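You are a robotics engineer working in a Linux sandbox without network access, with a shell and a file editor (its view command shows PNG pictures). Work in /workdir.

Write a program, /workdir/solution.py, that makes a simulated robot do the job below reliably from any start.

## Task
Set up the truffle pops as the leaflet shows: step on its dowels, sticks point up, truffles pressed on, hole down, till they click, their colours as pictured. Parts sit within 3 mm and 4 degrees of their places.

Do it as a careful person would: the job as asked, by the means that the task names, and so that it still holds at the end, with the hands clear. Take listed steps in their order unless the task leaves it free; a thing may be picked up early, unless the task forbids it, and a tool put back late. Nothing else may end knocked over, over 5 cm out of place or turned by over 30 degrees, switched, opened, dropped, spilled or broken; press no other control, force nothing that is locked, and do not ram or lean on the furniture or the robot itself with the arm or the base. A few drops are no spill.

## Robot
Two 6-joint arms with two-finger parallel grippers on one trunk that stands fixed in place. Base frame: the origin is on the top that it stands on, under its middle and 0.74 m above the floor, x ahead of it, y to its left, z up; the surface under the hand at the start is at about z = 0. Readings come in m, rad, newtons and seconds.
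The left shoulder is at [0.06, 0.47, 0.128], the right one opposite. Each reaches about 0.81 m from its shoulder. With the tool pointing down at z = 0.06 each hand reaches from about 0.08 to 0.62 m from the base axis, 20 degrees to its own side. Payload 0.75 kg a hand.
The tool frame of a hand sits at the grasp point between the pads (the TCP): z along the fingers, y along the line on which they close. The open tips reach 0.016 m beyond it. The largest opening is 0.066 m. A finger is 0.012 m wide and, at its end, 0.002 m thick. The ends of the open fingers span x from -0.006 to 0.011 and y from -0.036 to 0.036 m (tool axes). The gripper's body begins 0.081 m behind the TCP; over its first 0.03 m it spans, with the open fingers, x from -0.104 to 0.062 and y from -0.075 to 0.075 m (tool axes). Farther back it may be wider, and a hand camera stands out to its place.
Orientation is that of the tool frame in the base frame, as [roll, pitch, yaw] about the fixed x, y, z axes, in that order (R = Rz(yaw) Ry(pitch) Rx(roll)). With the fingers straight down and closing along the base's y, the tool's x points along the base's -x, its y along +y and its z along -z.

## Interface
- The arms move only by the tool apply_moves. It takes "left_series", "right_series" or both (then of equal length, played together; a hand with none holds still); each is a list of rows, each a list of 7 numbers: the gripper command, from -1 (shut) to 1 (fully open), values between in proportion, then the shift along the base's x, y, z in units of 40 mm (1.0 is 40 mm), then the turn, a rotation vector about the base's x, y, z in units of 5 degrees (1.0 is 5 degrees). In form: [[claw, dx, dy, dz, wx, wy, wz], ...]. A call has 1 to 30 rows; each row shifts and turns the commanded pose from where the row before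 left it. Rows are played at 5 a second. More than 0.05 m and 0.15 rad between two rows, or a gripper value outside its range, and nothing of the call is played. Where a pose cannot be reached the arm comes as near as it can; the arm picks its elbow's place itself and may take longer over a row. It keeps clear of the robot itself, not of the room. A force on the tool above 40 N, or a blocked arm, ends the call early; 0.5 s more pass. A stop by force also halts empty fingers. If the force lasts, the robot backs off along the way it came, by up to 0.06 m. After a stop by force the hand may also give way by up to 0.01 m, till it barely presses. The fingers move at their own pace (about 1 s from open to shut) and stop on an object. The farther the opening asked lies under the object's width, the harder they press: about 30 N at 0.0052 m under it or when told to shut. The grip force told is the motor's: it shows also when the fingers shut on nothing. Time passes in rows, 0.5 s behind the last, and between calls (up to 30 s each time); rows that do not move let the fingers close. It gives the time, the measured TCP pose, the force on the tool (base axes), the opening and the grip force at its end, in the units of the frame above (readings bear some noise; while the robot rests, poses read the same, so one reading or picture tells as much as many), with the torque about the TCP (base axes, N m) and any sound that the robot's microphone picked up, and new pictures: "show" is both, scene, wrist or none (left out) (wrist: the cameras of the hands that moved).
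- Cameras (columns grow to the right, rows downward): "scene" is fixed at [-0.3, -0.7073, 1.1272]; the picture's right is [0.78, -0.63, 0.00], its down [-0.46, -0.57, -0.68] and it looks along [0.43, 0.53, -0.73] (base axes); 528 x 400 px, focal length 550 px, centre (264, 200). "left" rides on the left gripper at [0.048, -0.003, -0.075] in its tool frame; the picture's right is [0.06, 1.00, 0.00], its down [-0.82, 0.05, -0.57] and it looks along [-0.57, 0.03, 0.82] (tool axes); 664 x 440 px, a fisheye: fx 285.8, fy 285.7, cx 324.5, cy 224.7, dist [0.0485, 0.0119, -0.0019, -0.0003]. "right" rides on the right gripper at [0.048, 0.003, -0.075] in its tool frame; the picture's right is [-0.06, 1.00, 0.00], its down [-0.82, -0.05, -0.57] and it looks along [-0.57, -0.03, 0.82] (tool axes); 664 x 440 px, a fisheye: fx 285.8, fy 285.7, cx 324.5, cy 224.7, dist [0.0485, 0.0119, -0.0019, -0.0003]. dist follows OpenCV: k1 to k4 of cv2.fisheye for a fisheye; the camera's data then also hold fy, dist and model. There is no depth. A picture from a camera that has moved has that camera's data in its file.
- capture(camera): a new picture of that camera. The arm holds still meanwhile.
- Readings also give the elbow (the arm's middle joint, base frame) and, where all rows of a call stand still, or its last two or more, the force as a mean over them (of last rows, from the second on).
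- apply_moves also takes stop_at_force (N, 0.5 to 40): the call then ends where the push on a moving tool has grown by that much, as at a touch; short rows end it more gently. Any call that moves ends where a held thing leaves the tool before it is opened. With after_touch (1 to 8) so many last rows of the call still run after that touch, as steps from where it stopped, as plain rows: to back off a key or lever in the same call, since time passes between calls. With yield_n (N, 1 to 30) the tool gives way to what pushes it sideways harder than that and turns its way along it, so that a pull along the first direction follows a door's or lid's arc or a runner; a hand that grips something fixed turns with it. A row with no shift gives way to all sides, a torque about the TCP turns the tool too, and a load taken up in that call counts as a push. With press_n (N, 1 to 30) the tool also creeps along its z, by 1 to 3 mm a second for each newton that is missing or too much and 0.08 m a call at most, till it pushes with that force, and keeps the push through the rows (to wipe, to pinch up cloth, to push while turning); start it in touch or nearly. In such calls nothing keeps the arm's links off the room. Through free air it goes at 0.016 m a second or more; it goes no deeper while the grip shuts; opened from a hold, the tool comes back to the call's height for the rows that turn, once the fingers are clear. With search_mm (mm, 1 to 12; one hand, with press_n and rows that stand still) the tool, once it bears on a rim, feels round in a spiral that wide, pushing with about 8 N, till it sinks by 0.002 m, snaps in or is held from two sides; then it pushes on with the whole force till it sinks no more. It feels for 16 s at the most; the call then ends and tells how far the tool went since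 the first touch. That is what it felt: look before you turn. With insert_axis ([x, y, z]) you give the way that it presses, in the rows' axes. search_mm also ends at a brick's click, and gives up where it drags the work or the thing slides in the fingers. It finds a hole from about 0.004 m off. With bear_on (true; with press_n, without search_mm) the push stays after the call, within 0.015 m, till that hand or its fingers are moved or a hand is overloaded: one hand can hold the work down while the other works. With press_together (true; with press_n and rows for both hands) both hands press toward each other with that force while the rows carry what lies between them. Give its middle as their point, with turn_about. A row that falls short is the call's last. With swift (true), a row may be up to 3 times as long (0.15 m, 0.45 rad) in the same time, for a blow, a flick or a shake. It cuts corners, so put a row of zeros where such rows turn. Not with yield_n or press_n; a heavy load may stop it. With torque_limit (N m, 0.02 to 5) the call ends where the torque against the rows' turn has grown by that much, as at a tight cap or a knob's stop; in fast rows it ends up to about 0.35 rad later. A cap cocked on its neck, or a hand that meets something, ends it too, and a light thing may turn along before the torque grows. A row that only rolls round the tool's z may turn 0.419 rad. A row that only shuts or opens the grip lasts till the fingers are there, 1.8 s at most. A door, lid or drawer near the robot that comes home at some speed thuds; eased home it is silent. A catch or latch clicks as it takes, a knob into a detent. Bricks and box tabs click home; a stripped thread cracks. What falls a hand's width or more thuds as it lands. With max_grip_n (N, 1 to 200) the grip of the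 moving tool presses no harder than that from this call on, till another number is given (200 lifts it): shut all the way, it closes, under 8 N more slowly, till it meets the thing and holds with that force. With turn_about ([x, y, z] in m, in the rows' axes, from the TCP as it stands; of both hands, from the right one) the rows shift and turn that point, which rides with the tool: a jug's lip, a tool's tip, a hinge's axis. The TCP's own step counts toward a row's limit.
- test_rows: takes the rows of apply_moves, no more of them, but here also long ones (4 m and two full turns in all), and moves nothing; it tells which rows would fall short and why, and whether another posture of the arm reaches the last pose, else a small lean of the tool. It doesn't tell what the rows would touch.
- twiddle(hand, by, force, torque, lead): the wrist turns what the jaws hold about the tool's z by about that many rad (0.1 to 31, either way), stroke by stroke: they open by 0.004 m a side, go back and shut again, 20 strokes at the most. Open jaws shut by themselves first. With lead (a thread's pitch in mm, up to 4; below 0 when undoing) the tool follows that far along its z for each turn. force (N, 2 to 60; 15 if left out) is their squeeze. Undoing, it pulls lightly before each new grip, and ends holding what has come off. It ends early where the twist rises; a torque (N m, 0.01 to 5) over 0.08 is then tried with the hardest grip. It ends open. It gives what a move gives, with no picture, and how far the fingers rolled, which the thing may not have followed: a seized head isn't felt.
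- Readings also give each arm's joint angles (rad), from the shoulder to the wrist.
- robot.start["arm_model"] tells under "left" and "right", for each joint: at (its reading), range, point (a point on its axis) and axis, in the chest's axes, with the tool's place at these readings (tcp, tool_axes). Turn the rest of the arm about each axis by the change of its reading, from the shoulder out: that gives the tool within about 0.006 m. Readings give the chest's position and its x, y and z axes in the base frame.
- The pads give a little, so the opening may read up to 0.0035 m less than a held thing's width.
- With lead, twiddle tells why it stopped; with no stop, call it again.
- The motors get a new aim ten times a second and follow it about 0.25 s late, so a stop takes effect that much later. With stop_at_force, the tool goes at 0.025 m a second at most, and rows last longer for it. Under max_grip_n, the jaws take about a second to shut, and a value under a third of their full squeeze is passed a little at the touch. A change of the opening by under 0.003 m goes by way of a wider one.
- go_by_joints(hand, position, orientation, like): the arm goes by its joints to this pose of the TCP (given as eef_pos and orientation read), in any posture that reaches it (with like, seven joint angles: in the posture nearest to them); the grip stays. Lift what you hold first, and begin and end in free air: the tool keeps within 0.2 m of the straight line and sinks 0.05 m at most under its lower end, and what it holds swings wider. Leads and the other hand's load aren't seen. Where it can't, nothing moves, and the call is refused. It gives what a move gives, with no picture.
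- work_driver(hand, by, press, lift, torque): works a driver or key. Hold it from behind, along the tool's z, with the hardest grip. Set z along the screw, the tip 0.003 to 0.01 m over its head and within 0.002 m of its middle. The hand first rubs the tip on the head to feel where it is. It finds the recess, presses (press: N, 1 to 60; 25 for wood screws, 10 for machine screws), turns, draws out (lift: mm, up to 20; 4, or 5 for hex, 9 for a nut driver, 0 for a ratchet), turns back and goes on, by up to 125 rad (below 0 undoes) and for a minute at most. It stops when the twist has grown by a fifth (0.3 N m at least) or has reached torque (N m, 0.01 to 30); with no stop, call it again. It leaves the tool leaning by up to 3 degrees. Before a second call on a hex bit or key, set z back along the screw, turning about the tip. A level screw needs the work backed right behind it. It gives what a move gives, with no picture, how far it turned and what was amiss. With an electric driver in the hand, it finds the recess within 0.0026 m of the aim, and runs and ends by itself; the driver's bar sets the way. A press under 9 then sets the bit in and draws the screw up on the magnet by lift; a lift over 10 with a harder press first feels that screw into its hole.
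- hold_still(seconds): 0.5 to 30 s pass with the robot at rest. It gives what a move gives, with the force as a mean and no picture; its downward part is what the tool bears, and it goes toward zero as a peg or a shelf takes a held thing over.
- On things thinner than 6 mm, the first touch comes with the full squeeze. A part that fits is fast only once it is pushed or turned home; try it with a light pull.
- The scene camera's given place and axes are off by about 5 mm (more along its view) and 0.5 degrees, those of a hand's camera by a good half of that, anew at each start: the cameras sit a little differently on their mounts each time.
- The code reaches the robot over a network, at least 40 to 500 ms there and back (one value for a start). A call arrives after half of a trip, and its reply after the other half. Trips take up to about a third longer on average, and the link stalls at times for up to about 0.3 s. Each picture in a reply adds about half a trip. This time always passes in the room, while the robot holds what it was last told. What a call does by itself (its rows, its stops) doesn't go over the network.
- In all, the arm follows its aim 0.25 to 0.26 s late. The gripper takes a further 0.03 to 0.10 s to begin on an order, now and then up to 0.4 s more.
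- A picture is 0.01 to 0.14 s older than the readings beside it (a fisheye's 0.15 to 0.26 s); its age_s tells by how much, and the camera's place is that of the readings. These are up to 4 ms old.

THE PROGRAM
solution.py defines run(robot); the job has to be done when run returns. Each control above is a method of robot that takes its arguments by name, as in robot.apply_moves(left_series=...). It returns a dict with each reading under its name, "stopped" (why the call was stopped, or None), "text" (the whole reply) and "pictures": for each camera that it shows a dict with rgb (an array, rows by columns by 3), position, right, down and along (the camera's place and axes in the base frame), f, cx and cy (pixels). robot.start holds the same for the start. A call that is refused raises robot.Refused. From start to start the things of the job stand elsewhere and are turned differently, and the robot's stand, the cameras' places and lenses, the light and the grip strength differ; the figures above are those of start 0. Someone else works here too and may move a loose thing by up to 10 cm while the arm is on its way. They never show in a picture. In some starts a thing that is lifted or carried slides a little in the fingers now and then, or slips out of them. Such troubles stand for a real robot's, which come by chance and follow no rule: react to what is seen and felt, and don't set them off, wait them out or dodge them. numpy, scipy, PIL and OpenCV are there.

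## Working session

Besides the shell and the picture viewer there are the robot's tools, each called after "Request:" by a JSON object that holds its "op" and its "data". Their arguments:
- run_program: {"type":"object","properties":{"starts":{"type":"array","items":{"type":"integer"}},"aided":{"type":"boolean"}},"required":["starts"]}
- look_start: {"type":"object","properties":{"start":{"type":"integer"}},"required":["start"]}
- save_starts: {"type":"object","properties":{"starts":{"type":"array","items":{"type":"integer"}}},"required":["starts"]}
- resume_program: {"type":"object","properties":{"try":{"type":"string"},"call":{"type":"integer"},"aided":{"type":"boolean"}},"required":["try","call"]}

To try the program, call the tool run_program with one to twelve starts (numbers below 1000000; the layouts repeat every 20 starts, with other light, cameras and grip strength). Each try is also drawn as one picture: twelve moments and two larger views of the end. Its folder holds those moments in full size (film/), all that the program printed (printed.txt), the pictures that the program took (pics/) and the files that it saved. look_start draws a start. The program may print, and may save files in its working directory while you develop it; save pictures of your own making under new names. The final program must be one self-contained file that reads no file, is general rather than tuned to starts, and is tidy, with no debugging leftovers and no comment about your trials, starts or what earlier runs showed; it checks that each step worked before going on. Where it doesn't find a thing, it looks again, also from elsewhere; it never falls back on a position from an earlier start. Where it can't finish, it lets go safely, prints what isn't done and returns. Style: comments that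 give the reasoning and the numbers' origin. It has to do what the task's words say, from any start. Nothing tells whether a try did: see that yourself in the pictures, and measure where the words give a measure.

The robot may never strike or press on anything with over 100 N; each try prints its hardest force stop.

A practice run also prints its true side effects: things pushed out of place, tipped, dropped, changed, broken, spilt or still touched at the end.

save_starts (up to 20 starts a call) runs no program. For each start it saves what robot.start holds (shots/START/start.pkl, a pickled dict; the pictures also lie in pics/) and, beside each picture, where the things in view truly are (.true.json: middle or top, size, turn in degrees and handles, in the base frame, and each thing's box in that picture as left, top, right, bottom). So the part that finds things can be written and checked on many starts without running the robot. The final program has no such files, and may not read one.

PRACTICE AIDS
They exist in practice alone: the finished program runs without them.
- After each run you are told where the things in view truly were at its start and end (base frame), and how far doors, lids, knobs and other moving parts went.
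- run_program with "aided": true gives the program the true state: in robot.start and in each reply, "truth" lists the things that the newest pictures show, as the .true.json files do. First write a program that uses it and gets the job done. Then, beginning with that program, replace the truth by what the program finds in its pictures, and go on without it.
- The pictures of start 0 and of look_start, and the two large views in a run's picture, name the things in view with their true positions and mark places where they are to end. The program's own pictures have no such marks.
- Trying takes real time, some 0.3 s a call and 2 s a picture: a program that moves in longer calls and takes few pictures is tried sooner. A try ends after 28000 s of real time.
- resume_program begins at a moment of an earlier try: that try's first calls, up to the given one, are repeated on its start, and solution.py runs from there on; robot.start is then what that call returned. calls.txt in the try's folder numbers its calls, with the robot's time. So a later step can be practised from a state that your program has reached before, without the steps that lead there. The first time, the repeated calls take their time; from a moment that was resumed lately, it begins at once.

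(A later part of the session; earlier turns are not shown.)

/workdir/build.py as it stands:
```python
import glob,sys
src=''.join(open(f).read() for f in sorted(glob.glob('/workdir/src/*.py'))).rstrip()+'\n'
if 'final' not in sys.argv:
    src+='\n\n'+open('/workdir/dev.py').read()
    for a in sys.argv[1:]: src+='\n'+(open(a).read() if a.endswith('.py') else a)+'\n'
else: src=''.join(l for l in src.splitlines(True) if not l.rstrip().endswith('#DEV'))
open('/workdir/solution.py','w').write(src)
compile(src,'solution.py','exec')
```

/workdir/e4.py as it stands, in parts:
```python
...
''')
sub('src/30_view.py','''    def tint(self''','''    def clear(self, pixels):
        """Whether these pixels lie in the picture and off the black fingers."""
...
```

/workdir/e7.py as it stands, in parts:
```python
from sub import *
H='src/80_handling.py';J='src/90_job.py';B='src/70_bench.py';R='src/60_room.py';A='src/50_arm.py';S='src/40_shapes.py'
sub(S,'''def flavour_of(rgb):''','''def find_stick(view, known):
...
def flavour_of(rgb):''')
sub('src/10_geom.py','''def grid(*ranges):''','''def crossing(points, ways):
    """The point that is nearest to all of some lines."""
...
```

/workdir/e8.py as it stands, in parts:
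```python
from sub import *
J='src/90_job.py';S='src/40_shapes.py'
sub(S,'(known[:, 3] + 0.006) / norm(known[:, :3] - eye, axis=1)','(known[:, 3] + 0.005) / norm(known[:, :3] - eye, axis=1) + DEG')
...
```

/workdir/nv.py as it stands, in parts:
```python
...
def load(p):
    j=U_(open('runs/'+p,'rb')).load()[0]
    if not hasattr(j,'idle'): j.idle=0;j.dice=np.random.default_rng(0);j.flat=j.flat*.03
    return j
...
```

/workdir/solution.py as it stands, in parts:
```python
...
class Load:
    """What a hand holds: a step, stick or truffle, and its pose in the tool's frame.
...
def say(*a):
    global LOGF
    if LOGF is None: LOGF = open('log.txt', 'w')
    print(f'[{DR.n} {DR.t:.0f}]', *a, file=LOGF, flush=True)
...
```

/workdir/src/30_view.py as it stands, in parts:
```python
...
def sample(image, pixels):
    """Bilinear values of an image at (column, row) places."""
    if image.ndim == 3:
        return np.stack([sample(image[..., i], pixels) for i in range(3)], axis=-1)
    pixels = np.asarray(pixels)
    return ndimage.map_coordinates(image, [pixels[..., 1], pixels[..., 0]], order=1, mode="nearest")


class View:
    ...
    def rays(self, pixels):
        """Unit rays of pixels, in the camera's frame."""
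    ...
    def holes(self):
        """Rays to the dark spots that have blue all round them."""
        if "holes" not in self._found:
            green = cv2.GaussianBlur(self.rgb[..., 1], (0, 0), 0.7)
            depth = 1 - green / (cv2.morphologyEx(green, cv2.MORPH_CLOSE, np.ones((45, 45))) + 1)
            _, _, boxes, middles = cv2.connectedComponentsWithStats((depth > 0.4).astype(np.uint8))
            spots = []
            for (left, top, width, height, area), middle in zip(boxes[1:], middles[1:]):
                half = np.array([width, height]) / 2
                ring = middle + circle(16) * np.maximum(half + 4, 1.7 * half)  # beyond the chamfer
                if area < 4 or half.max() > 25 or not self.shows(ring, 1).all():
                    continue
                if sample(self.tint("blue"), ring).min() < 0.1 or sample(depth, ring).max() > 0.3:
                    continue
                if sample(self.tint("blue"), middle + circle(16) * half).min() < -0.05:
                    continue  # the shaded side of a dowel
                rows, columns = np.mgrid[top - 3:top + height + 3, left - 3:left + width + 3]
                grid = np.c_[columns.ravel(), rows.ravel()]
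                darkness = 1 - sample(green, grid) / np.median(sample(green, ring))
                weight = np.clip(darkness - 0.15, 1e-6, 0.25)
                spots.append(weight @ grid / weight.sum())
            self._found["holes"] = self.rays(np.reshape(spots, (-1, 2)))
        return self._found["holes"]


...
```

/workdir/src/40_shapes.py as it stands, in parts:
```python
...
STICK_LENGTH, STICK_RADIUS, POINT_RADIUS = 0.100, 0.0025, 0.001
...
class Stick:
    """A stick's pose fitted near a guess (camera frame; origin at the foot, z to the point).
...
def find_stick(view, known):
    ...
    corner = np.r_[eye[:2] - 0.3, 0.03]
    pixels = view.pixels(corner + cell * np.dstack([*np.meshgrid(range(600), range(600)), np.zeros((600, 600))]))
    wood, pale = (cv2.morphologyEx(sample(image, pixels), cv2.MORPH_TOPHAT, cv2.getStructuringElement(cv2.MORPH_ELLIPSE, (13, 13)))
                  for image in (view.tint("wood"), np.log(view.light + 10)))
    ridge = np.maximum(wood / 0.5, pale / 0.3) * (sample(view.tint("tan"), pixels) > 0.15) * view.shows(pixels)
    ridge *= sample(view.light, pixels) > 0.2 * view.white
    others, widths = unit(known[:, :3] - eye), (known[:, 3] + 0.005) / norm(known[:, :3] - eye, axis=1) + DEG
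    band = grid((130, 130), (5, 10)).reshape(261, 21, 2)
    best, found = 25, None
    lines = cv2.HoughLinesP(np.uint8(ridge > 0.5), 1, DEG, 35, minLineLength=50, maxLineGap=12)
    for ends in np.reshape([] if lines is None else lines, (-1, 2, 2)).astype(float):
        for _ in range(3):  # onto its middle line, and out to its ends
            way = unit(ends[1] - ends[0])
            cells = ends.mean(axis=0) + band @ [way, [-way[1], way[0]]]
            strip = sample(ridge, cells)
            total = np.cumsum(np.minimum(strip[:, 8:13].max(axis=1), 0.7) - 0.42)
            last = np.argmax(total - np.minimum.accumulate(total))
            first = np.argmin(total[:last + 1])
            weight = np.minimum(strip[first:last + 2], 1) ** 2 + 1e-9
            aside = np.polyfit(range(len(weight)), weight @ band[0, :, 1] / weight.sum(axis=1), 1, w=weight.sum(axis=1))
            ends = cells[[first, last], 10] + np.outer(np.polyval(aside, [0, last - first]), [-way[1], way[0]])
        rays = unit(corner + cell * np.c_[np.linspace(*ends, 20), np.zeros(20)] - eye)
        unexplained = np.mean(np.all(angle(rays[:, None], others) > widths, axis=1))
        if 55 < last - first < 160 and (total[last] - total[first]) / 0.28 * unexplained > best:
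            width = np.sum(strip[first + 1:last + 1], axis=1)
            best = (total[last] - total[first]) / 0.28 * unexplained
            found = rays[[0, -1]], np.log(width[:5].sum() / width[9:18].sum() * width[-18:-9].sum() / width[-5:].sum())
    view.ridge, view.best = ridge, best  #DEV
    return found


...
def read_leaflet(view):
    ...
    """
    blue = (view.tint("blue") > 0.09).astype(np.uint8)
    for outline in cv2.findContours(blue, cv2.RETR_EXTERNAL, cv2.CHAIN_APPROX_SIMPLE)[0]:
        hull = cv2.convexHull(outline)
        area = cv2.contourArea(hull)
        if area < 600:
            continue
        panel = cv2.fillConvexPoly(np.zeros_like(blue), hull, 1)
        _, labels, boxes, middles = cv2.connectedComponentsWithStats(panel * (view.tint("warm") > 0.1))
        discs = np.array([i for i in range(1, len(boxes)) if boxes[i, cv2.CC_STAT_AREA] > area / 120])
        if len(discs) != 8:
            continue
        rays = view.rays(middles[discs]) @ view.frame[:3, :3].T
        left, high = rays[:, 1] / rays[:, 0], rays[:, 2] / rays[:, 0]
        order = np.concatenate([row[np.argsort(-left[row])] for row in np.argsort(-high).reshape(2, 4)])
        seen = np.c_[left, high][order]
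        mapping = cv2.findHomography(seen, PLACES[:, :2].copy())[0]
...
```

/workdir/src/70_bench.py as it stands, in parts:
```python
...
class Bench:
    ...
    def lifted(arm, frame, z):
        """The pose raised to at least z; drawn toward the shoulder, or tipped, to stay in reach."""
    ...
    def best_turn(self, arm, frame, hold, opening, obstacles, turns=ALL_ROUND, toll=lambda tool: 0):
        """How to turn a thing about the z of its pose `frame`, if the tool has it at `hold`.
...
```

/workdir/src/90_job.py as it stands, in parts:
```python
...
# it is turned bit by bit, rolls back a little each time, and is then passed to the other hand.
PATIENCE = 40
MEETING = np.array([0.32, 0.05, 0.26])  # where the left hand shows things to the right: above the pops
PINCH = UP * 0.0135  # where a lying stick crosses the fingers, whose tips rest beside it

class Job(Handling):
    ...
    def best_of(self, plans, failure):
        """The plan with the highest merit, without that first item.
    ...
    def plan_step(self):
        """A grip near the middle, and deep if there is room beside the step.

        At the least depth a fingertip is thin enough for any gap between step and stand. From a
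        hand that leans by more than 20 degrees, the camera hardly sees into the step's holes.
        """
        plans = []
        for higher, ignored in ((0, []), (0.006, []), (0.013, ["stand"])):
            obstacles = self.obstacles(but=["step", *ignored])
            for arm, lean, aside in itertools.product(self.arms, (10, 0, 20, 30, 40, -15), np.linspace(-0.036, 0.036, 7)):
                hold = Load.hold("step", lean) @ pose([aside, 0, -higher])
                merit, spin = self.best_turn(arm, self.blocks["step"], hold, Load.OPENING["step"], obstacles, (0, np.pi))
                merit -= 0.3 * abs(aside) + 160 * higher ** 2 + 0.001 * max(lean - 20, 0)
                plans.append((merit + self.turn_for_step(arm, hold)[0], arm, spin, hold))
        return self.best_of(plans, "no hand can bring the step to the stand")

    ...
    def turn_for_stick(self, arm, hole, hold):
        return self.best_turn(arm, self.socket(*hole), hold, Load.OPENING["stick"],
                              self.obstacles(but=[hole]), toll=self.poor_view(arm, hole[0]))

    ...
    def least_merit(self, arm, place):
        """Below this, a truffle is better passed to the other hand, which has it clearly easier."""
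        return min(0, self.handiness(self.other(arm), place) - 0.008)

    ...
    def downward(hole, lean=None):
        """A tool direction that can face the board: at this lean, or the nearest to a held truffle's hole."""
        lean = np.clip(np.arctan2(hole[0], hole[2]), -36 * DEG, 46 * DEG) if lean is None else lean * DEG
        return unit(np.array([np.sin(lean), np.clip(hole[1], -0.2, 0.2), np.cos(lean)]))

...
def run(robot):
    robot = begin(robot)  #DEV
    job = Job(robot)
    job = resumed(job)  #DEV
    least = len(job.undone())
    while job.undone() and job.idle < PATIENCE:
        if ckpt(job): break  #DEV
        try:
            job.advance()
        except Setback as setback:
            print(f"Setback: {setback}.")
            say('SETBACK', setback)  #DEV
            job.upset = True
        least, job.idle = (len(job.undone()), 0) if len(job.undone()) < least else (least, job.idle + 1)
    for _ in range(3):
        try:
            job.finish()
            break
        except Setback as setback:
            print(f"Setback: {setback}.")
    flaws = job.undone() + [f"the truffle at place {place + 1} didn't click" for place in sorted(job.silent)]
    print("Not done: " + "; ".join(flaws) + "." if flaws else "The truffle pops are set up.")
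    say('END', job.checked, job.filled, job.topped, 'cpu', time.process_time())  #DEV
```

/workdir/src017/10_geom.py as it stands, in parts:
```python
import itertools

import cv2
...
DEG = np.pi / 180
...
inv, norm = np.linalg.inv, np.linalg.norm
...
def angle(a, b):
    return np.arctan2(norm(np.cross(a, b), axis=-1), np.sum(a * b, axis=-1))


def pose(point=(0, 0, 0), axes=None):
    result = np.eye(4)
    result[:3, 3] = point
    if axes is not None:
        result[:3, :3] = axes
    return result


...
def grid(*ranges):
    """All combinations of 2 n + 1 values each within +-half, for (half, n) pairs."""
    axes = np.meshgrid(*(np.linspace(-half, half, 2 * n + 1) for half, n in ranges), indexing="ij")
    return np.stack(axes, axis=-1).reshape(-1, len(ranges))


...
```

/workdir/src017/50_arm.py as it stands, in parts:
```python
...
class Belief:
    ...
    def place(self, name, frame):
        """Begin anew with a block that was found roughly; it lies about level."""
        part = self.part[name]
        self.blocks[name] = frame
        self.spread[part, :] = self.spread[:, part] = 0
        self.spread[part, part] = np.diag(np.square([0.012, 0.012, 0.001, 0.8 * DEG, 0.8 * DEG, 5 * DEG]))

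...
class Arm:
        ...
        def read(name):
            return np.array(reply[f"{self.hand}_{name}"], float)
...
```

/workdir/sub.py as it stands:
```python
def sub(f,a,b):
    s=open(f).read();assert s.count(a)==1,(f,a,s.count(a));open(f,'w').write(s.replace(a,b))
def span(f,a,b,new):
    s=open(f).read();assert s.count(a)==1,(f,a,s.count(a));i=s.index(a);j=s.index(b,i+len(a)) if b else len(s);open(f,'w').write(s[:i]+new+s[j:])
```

```bash
cd /workdir && python3 build.py final && awk 'length>120{print FILENAME": "FNR": "length": "$0}' solution.py; wc solution.py; sed -n 272,286p src/90_job.py
```

```text
solution.py: 267: 122:             self._found["grey"] = cv2.erode(np.uint8((colour < 0.08) & (self.light > 0.36 * self.white)), np.ones((5, 5)))
solution.py: 612: 131:     wood, pale = (cv2.morphologyEx(sample(image, pixels), cv2.MORPH_TOPHAT, cv2.getStructuringElement(cv2.MORPH_ELLIPSE, (13, 13)))
solution.py: 729: 125:             tried = Rotation.from_rotvec(grid((half, count), (half, count), (half / 2, count // 2)) * DEG).as_matrix() @ best
solution.py: 884: 123:         self.spread[part, part] += np.diag(np.square(times * np.r_[0.001, 0.001, 0.0002, 0.6 * DEG, 0.3 * DEG, 0.5 * DEG]))
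solution.py: 1262: 121:         rise, fall = ([self.lifted(arm, frame, h) for h in np.arange(frame[2, 3], z, 0.03)] for frame in (start, target))
solution.py: 1431: 122:                 if angle(*rays).min() > 12 * DEG and abs(norm(point - foot) - STICK_LENGTH) < 0.008 and tapers.prod() > 0:
solution.py: 1471: 121:                 known = [t for t in self.truffles if t.flavour == ball.flavour and norm((t.middle - middle)[:2]) < 0.028]
solution.py: 1708: 122:             for arm, lean, aside in itertools.product(self.arms, (10, 0, 20, 30, 40, -15), np.linspace(-0.036, 0.036, 7)):
solution.py: 1710: 121:                 merit, spin = self.best_turn(arm, self.blocks["step"], hold, Load.OPENING["step"], obstacles, (0, np.pi))
solution.py: 1853: 126:         for eye, swing, slide, shift in ((other, (0.24, 24), (0.012, 8), (0.009, 9)), (arm, (0, 0), (0.003, 3), (0.004, 16))):
solution.py: 1855: 128:             load.frame = inv(seen) @ Stick(eye.view, seen @ load.frame, 0.04, (swing, (0, 0), slide), 0, eye is arm, shift).pose
solution.py: 1864: 126:         spin, place = self.best_of([(*self.turn_for_stick(arm, ("stand", place), arm.load.frame), place) for place in places],
solution.py: 1928: 125:             merit, spin = self.best_turn(arm, pose(truffle.middle), hold, Load.OPENING["truffle"], obstacles, turns, on_rims)
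solution.py: 1934: 123:                     onward = -0.05 - 0.03 * angle(hole, self.downward(hole)) - 0.008 * angle(hole, self.downward(hole, 20))
  2252  13754 114560 solution.py
        return unit(np.array([np.sin(lean), np.clip(hole[1], -0.2, 0.2), np.cos(lean)]))

    def plan_truffle(self, truffle, place, rims):
        """The grip that brings a truffle on its stick at once, or else rights it furthest."""
        def on_rims(tool):  # fingers that shut across the rim would drag the tray along
            along, across = np.abs(np.array([tool[:3, 1], np.cross(tool[:3, 1], UP)]) @ rims.T)
            return 0.005 * np.sqrt(np.sum((0.013 < along) & (along < 0.033) & (across < 0.012)))

        obstacles, groups = self.obstacles(but=[truffle]), [ALL_ROUND]
        if 30 * DEG < angle(truffle.hole, -UP) < 160 * DEG:  # then each turn leads to another hold
            groups = heading(truffle.hole) + ALL_ROUND[:, None]
        plans, least = [], {arm: self.least_merit(arm, place) for arm in self.arms}
        for arm, lean, turns in itertools.product(self.arms, (-36, -25, -10, 5, 12, 20, 28, 38, 46), groups):
            hold = Load.hold("truffle", lean)
            merit, spin = self.best_turn(arm, pose(truffle.middle), hold, Load.OPENING["truffle"], obstacles, turns, on_rims)
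```

```bash
cd /workdir && cat > e.py <<'EOF'
from sub import *
f='src/10_geom.py'
sub(f,'import itertools\n','''"""Sets up the truffle pops as the leaflet shows: the step, eight sticks, then eight truffles.

The hands lie millimetres and degrees from their readings, and the force readings are mostly
friction, while the holes leave less than a millimetre of play. So the work is done by eye: the
hand's camera measures the part in the fingers and the place for it in one and the same picture.

Each step is checked by the fingers' opening, a picture or the click. One that fails raises
Setback; the hands then draw back, look afresh for whatever has moved or fallen, and go on from
what they find.
"""

import itertools
''')
f='src/30_view.py'
sub(f,'''            self._found["grey"] = cv2.erode(np.uint8((colour < 0.08) & (self.light > 0.36 * self.white)), np.ones((5, 5)))
''','''            grey = (colour < 0.08) & (self.light > 0.36 * self.white)
            self._found["grey"] = cv2.erode(np.uint8(grey), np.ones((5, 5)))
''')
sub(f,'''                grid = np.c_[columns.ravel(), rows.ravel()]
                darkness = 1 - sample(green, grid) / np.median(sample(green, ring))
''','''                patch = np.c_[columns.ravel(), rows.ravel()]
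                darkness = 1 - sample(green, patch) / np.median(sample(green, ring))
''')
sub(f,'spots.append(weight @ grid / weight.sum())','spots.append(weight @ patch / weight.sum())')
f='src/40_shapes.py'
sub(f,'''    wood, pale = (cv2.morphologyEx(sample(image, pixels), cv2.MORPH_TOPHAT, cv2.getStructuringElement(cv2.MORPH_ELLIPSE, (13, 13)))
''','''    too_wide = cv2.getStructuringElement(cv2.MORPH_ELLIPSE, (13, 13))
    wood, pale = (cv2.morphologyEx(sample(image, pixels), cv2.MORPH_TOPHAT, too_wide)
''')
sub(f,'''    best, found = 25, None
    lines''','''    best, found = 25, None  # in mm of clear line
    lines''')
sub(f,'''        if 55 < last - first < 160 and (total[last] - total[first]) / 0.28 * unexplained > best:
            width = np.sum(strip[first + 1:last + 1], axis=1)
            best = (total[last] - total[first]) / 0.28 * unexplained
            found = rays[[0, -1]], np.log(width[:5].sum() / width[9:18].sum() * width[-18:-9].sum() / width[-5:].sum())
''','''        score = (total[last] - total[first]) / (0.7 - 0.42) * unexplained
        if 55 < last - first < 160 and score > best:
            width = np.sum(strip[first + 1:last + 1], axis=1)
            taper = np.log(width[:5].sum() / width[9:18].sum() * width[-18:-9].sum() / width[-5:].sum())
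            best, found = score, (rays[[0, -1]], taper)
''')
sub(f,'''            tried = Rotation.from_rotvec(grid((half, count), (half, count), (half / 2, count // 2)) * DEG).as_matrix() @ best
''','''            turns = grid((half, count), (half, count), (half / 2, count // 2)) * DEG
            tried = Rotation.from_rotvec(turns).as_matrix() @ best
''')
f='src/50_arm.py'
sub(f,'''        part = self.part[name]
        self.spread[part, part] += np.diag(np.square(times * np.r_[0.001, 0.001, 0.0002, 0.6 * DEG, 0.3 * DEG, 0.5 * DEG]))
''','''        part, shake = self.part[name], np.r_[0.001, 0.001, 0.0002, 0.6 * DEG, 0.3 * DEG, 0.5 * DEG]
        self.spread[part, part] += np.diag(np.square(times * shake))
''')
f='src/70_bench.py'
sub(f,'''        rise, fall = ([self.lifted(arm, frame, h) for h in np.arange(frame[2, 3], z, 0.03)] for frame in (start, target))
''','''        rise, fall = ([self.lifted(arm, end, h) for h in np.arange(end[2, 3], z, 0.03)] for end in (start, target))
''')
sub(f,'''                if angle(*rays).min() > 12 * DEG and abs(norm(point - foot) - STICK_LENGTH) < 0.008 and tapers.prod() > 0:
''','''                sound = angle(*rays).min() > 12 * DEG and tapers.prod() > 0  # from two sides, and agreed on the point
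                if sound and abs(norm(point - foot) - STICK_LENGTH) < 0.008:
''')
sub(f,'''                known = [t for t in self.truffles if t.flavour == ball.flavour and norm((t.middle - middle)[:2]) < 0.028]
''','''                known = [truffle for truffle in self.truffles
                         if truffle.flavour == ball.flavour and norm((truffle.middle - middle)[:2]) < 0.028]
''')
f='src/90_job.py'
sub(f,'''        plans = []
        for higher, ignored in ((0, []), (0.006, []), (0.013, ["stand"])):
            obstacles = self.obstacles(but=["step", *ignored])
            for arm, lean, aside in itertools.product(self.arms, (10, 0, 20, 30, 40, -15), np.linspace(-0.036, 0.036, 7)):
                hold = Load.hold("step", lean) @ pose([aside, 0, -higher])
                merit, spin = self.best_turn(arm, self.blocks["step"], hold, Load.OPENING["step"], obstacles, (0, np.pi))
''','''        step, leans, plans = self.blocks["step"], (10, 0, 20, 30, 40, -15), []
        for higher, ignored in ((0, []), (0.006, []), (0.013, ["stand"])):
            obstacles = self.obstacles(but=["step", *ignored])
            for arm, lean, aside in itertools.product(self.arms, leans, np.linspace(-0.036, 0.036, 7)):
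                hold = Load.hold("step", lean) @ pose([aside, 0, -higher])
                merit, spin = self.best_turn(arm, step, hold, Load.OPENING["step"], obstacles, (0, np.pi))
''')
sub(f,'''        for eye, swing, slide, shift in ((other, (0.24, 24), (0.012, 8), (0.009, 9)), (arm, (0, 0), (0.003, 3), (0.004, 16))):
''','''        for eye, ranges, shift in ((other, ((0.24, 24), (0, 0), (0.012, 8)), (0.009, 9)),
                                   (arm, ((0, 0), (0, 0), (0.003, 3)), (0.004, 16))):
''')
sub(f,'Stick(eye.view, seen @ load.frame, 0.04, (swing, (0, 0), slide), 0, eye is arm, shift).pose','Stick(eye.view, seen @ load.frame, 0.04, ranges, 0, eye is arm, shift).pose')
sub(f,'''        spin, place = self.best_of([(*self.turn_for_stick(arm, ("stand", place), arm.load.frame), place) for place in places],
                              "the stick can't be brought to a hole")
''','''        plans = [(*self.turn_for_stick(arm, ("stand", place), arm.load.frame), place) for place in places]
        spin, place = self.best_of(plans, "the stick can't be brought to a hole")
''')
sub(f,'''        plans, least = [], {arm: self.least_merit(arm, place) for arm in self.arms}
''','''        lying, plans = pose(truffle.middle), []
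        least = {arm: self.least_merit(arm, place) for arm in self.arms}
''')
sub(f,'self.best_turn(arm, pose(truffle.middle), hold, Load.OPENING["truffle"], obstacles, turns, on_rims)','self.best_turn(arm, lying, hold, Load.OPENING["truffle"], obstacles, turns, on_rims)')
sub(f,'''                    onward = -0.05 - 0.03 * angle(hole, self.downward(hole)) - 0.008 * angle(hole, self.downward(hole, 20))
''','''                    onward = -0.05 - 0.03 * angle(hole, self.downward(hole))
                    onward -= 0.008 * angle(hole, self.downward(hole, 20))
''')
sub(f,'''        except Setback as setback:
            print(f"Setback: {setback}.")
            say('SETBACK', setback)  #DEV
''','''        except TROUBLES as setback:
            print(f"Setback: {setback}.")
            say('SETBACK', setback, '' if isinstance(setback, Setback) else 'BUG ' + traceback.format_exc())  #DEV
''')
sub(f,'''        except Setback as setback:
            print(f"Setback: {setback}.")
    flaws''','''        except TROUBLES as setback:
            print(f"Setback: {setback}.")
    flaws''')
sub(f,'''PATIENCE = 40
''','''PATIENCE = 40
TROUBLES = (Setback, ValueError, cv2.error)  # the last two come from a picture that nothing can be fitted to
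''')
EOF
python3 e.py && python3 build.py final && awk 'length>120' solution.py; python3 - <<'EOF'
import ast,builtins,re
src=open('/workdir/solution.py').read()
t=ast.parse(src)
# unused top-level names / methods, undefined globals
import symtable
def walk(s):
    yield s
    for c in s.get_children(): yield from walk(c)
top=symtable.symtable(src,'s','exec')
g={x.get_name() for x in top.get_symbols() if x.is_assigned() or x.is_imported() or x.is_namespace()}
for s in walk(top):
    for x in s.get_symbols():
        if x.is_global() and x.is_referenced() and x.get_name() not in g and not hasattr(builtins,x.get_name()): print('undefined',s.get_name(),x.get_name())
        if s.get_type()=='function' and x.is_local() and not x.is_referenced() and x.get_name() not in('_','self'):
            if not any(y.get_name()==x.get_name() and y.is_free() for c in walk(s) for y in c.get_symbols()): print('unused local',s.get_name(),x.get_name())
for n in ast.walk(t):
    if isinstance(n,(ast.FunctionDef,ast.ClassDef)) and len(re.findall(r'\b'+n.name+r'\b',src))<2: print('unused',n.name)
for n in g:
    if len(re.findall(r'\b'+n+r'\b',src))<2: print('unused',n)
st={n.attr for n in ast.walk(t) if isinstance(n,ast.Attribute) and isinstance(n.ctx,ast.Store)}
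ld={n.attr for n in ast.walk(t) if isinstance(n,ast.Attribute) and isinstance(n.ctx,ast.Load)}
print('stored never read',st-ld)
print([ (i+1) for i,l in enumerate(src.split('\n')) if l.startswith('# ----') ][:30])
print(re.findall(r'(\n+)# -{20}.*\n# [A-Z]',src))
EOF
```

```text
unused local genexpr .0
unused local genexpr .0
unused local genexpr .0
unused local sticks_outline length
unused local sticks_outline eye
unused local shape eye
unused local genexpr .0
unused local genexpr .0
unused local genexpr .0
unused local genexpr .0
unused local genexpr .0
unused local genexpr .0
unused local genexpr .0
unused local read_leaflet labels
unused local read_leaflet core
unused local genexpr .0
unused local genexpr .0
unused local come_down target
unused local sink bend
unused local __init__ chest
unused local genexpr .0
unused local obstacles but
unused local genexpr .0
unused local genexpr .0
unused local lambda tool
unused local genexpr .0
unused local recognise turns
unused local genexpr .0
unused local genexpr .0
unused local genexpr .0
unused local genexpr .0
unused local genexpr .0
unused local note_truffles patch
unused local genexpr .0
unused local genexpr .0
unused local due done
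unused local genexpr .0
unused local swing_stick axes
unused local swing_stick bearing
unused local genexpr .0
unused local fitting misses
unused local forget truffle
unused local inspect stands
unused local undone part
unused local undone done
stored never read set()
[20, 22, 121, 123, 183, 185, 443, 446, 834, 836, 929, 931, 1085, 1087, 1173, 1175, 1531, 1533, 1674, 1676]
['\n\n', '\n\n\n', '\n\n', '\n\n\n', '\n\n\n', '\n\n\n', '\n\n', '\n\n\n', '\n\n\n', '\n\n\n']
```

```bash
cd /workdir && cat > e.py <<'EOF'
from sub import *
sub('src/40_shapes.py','_, labels, boxes, middles = cv2.connectedComponentsWithStats(panel','_, _, boxes, middles = cv2.connectedComponentsWithStats(panel')
sub('build.py',"src=''.join(open(f).read() for f in sorted(glob.glob('/workdir/src/*.py'))).rstrip()+'\\n'","src='\\n\\n\\n'.join(open(f).read().strip('\\n') for f in sorted(glob.glob('/workdir/src/*.py')))+'\\n'")
EOF
python3 e.py
python3 build.py && cp -r src src_021 && python3 -c "import solution"
```

```text
(no output)
```

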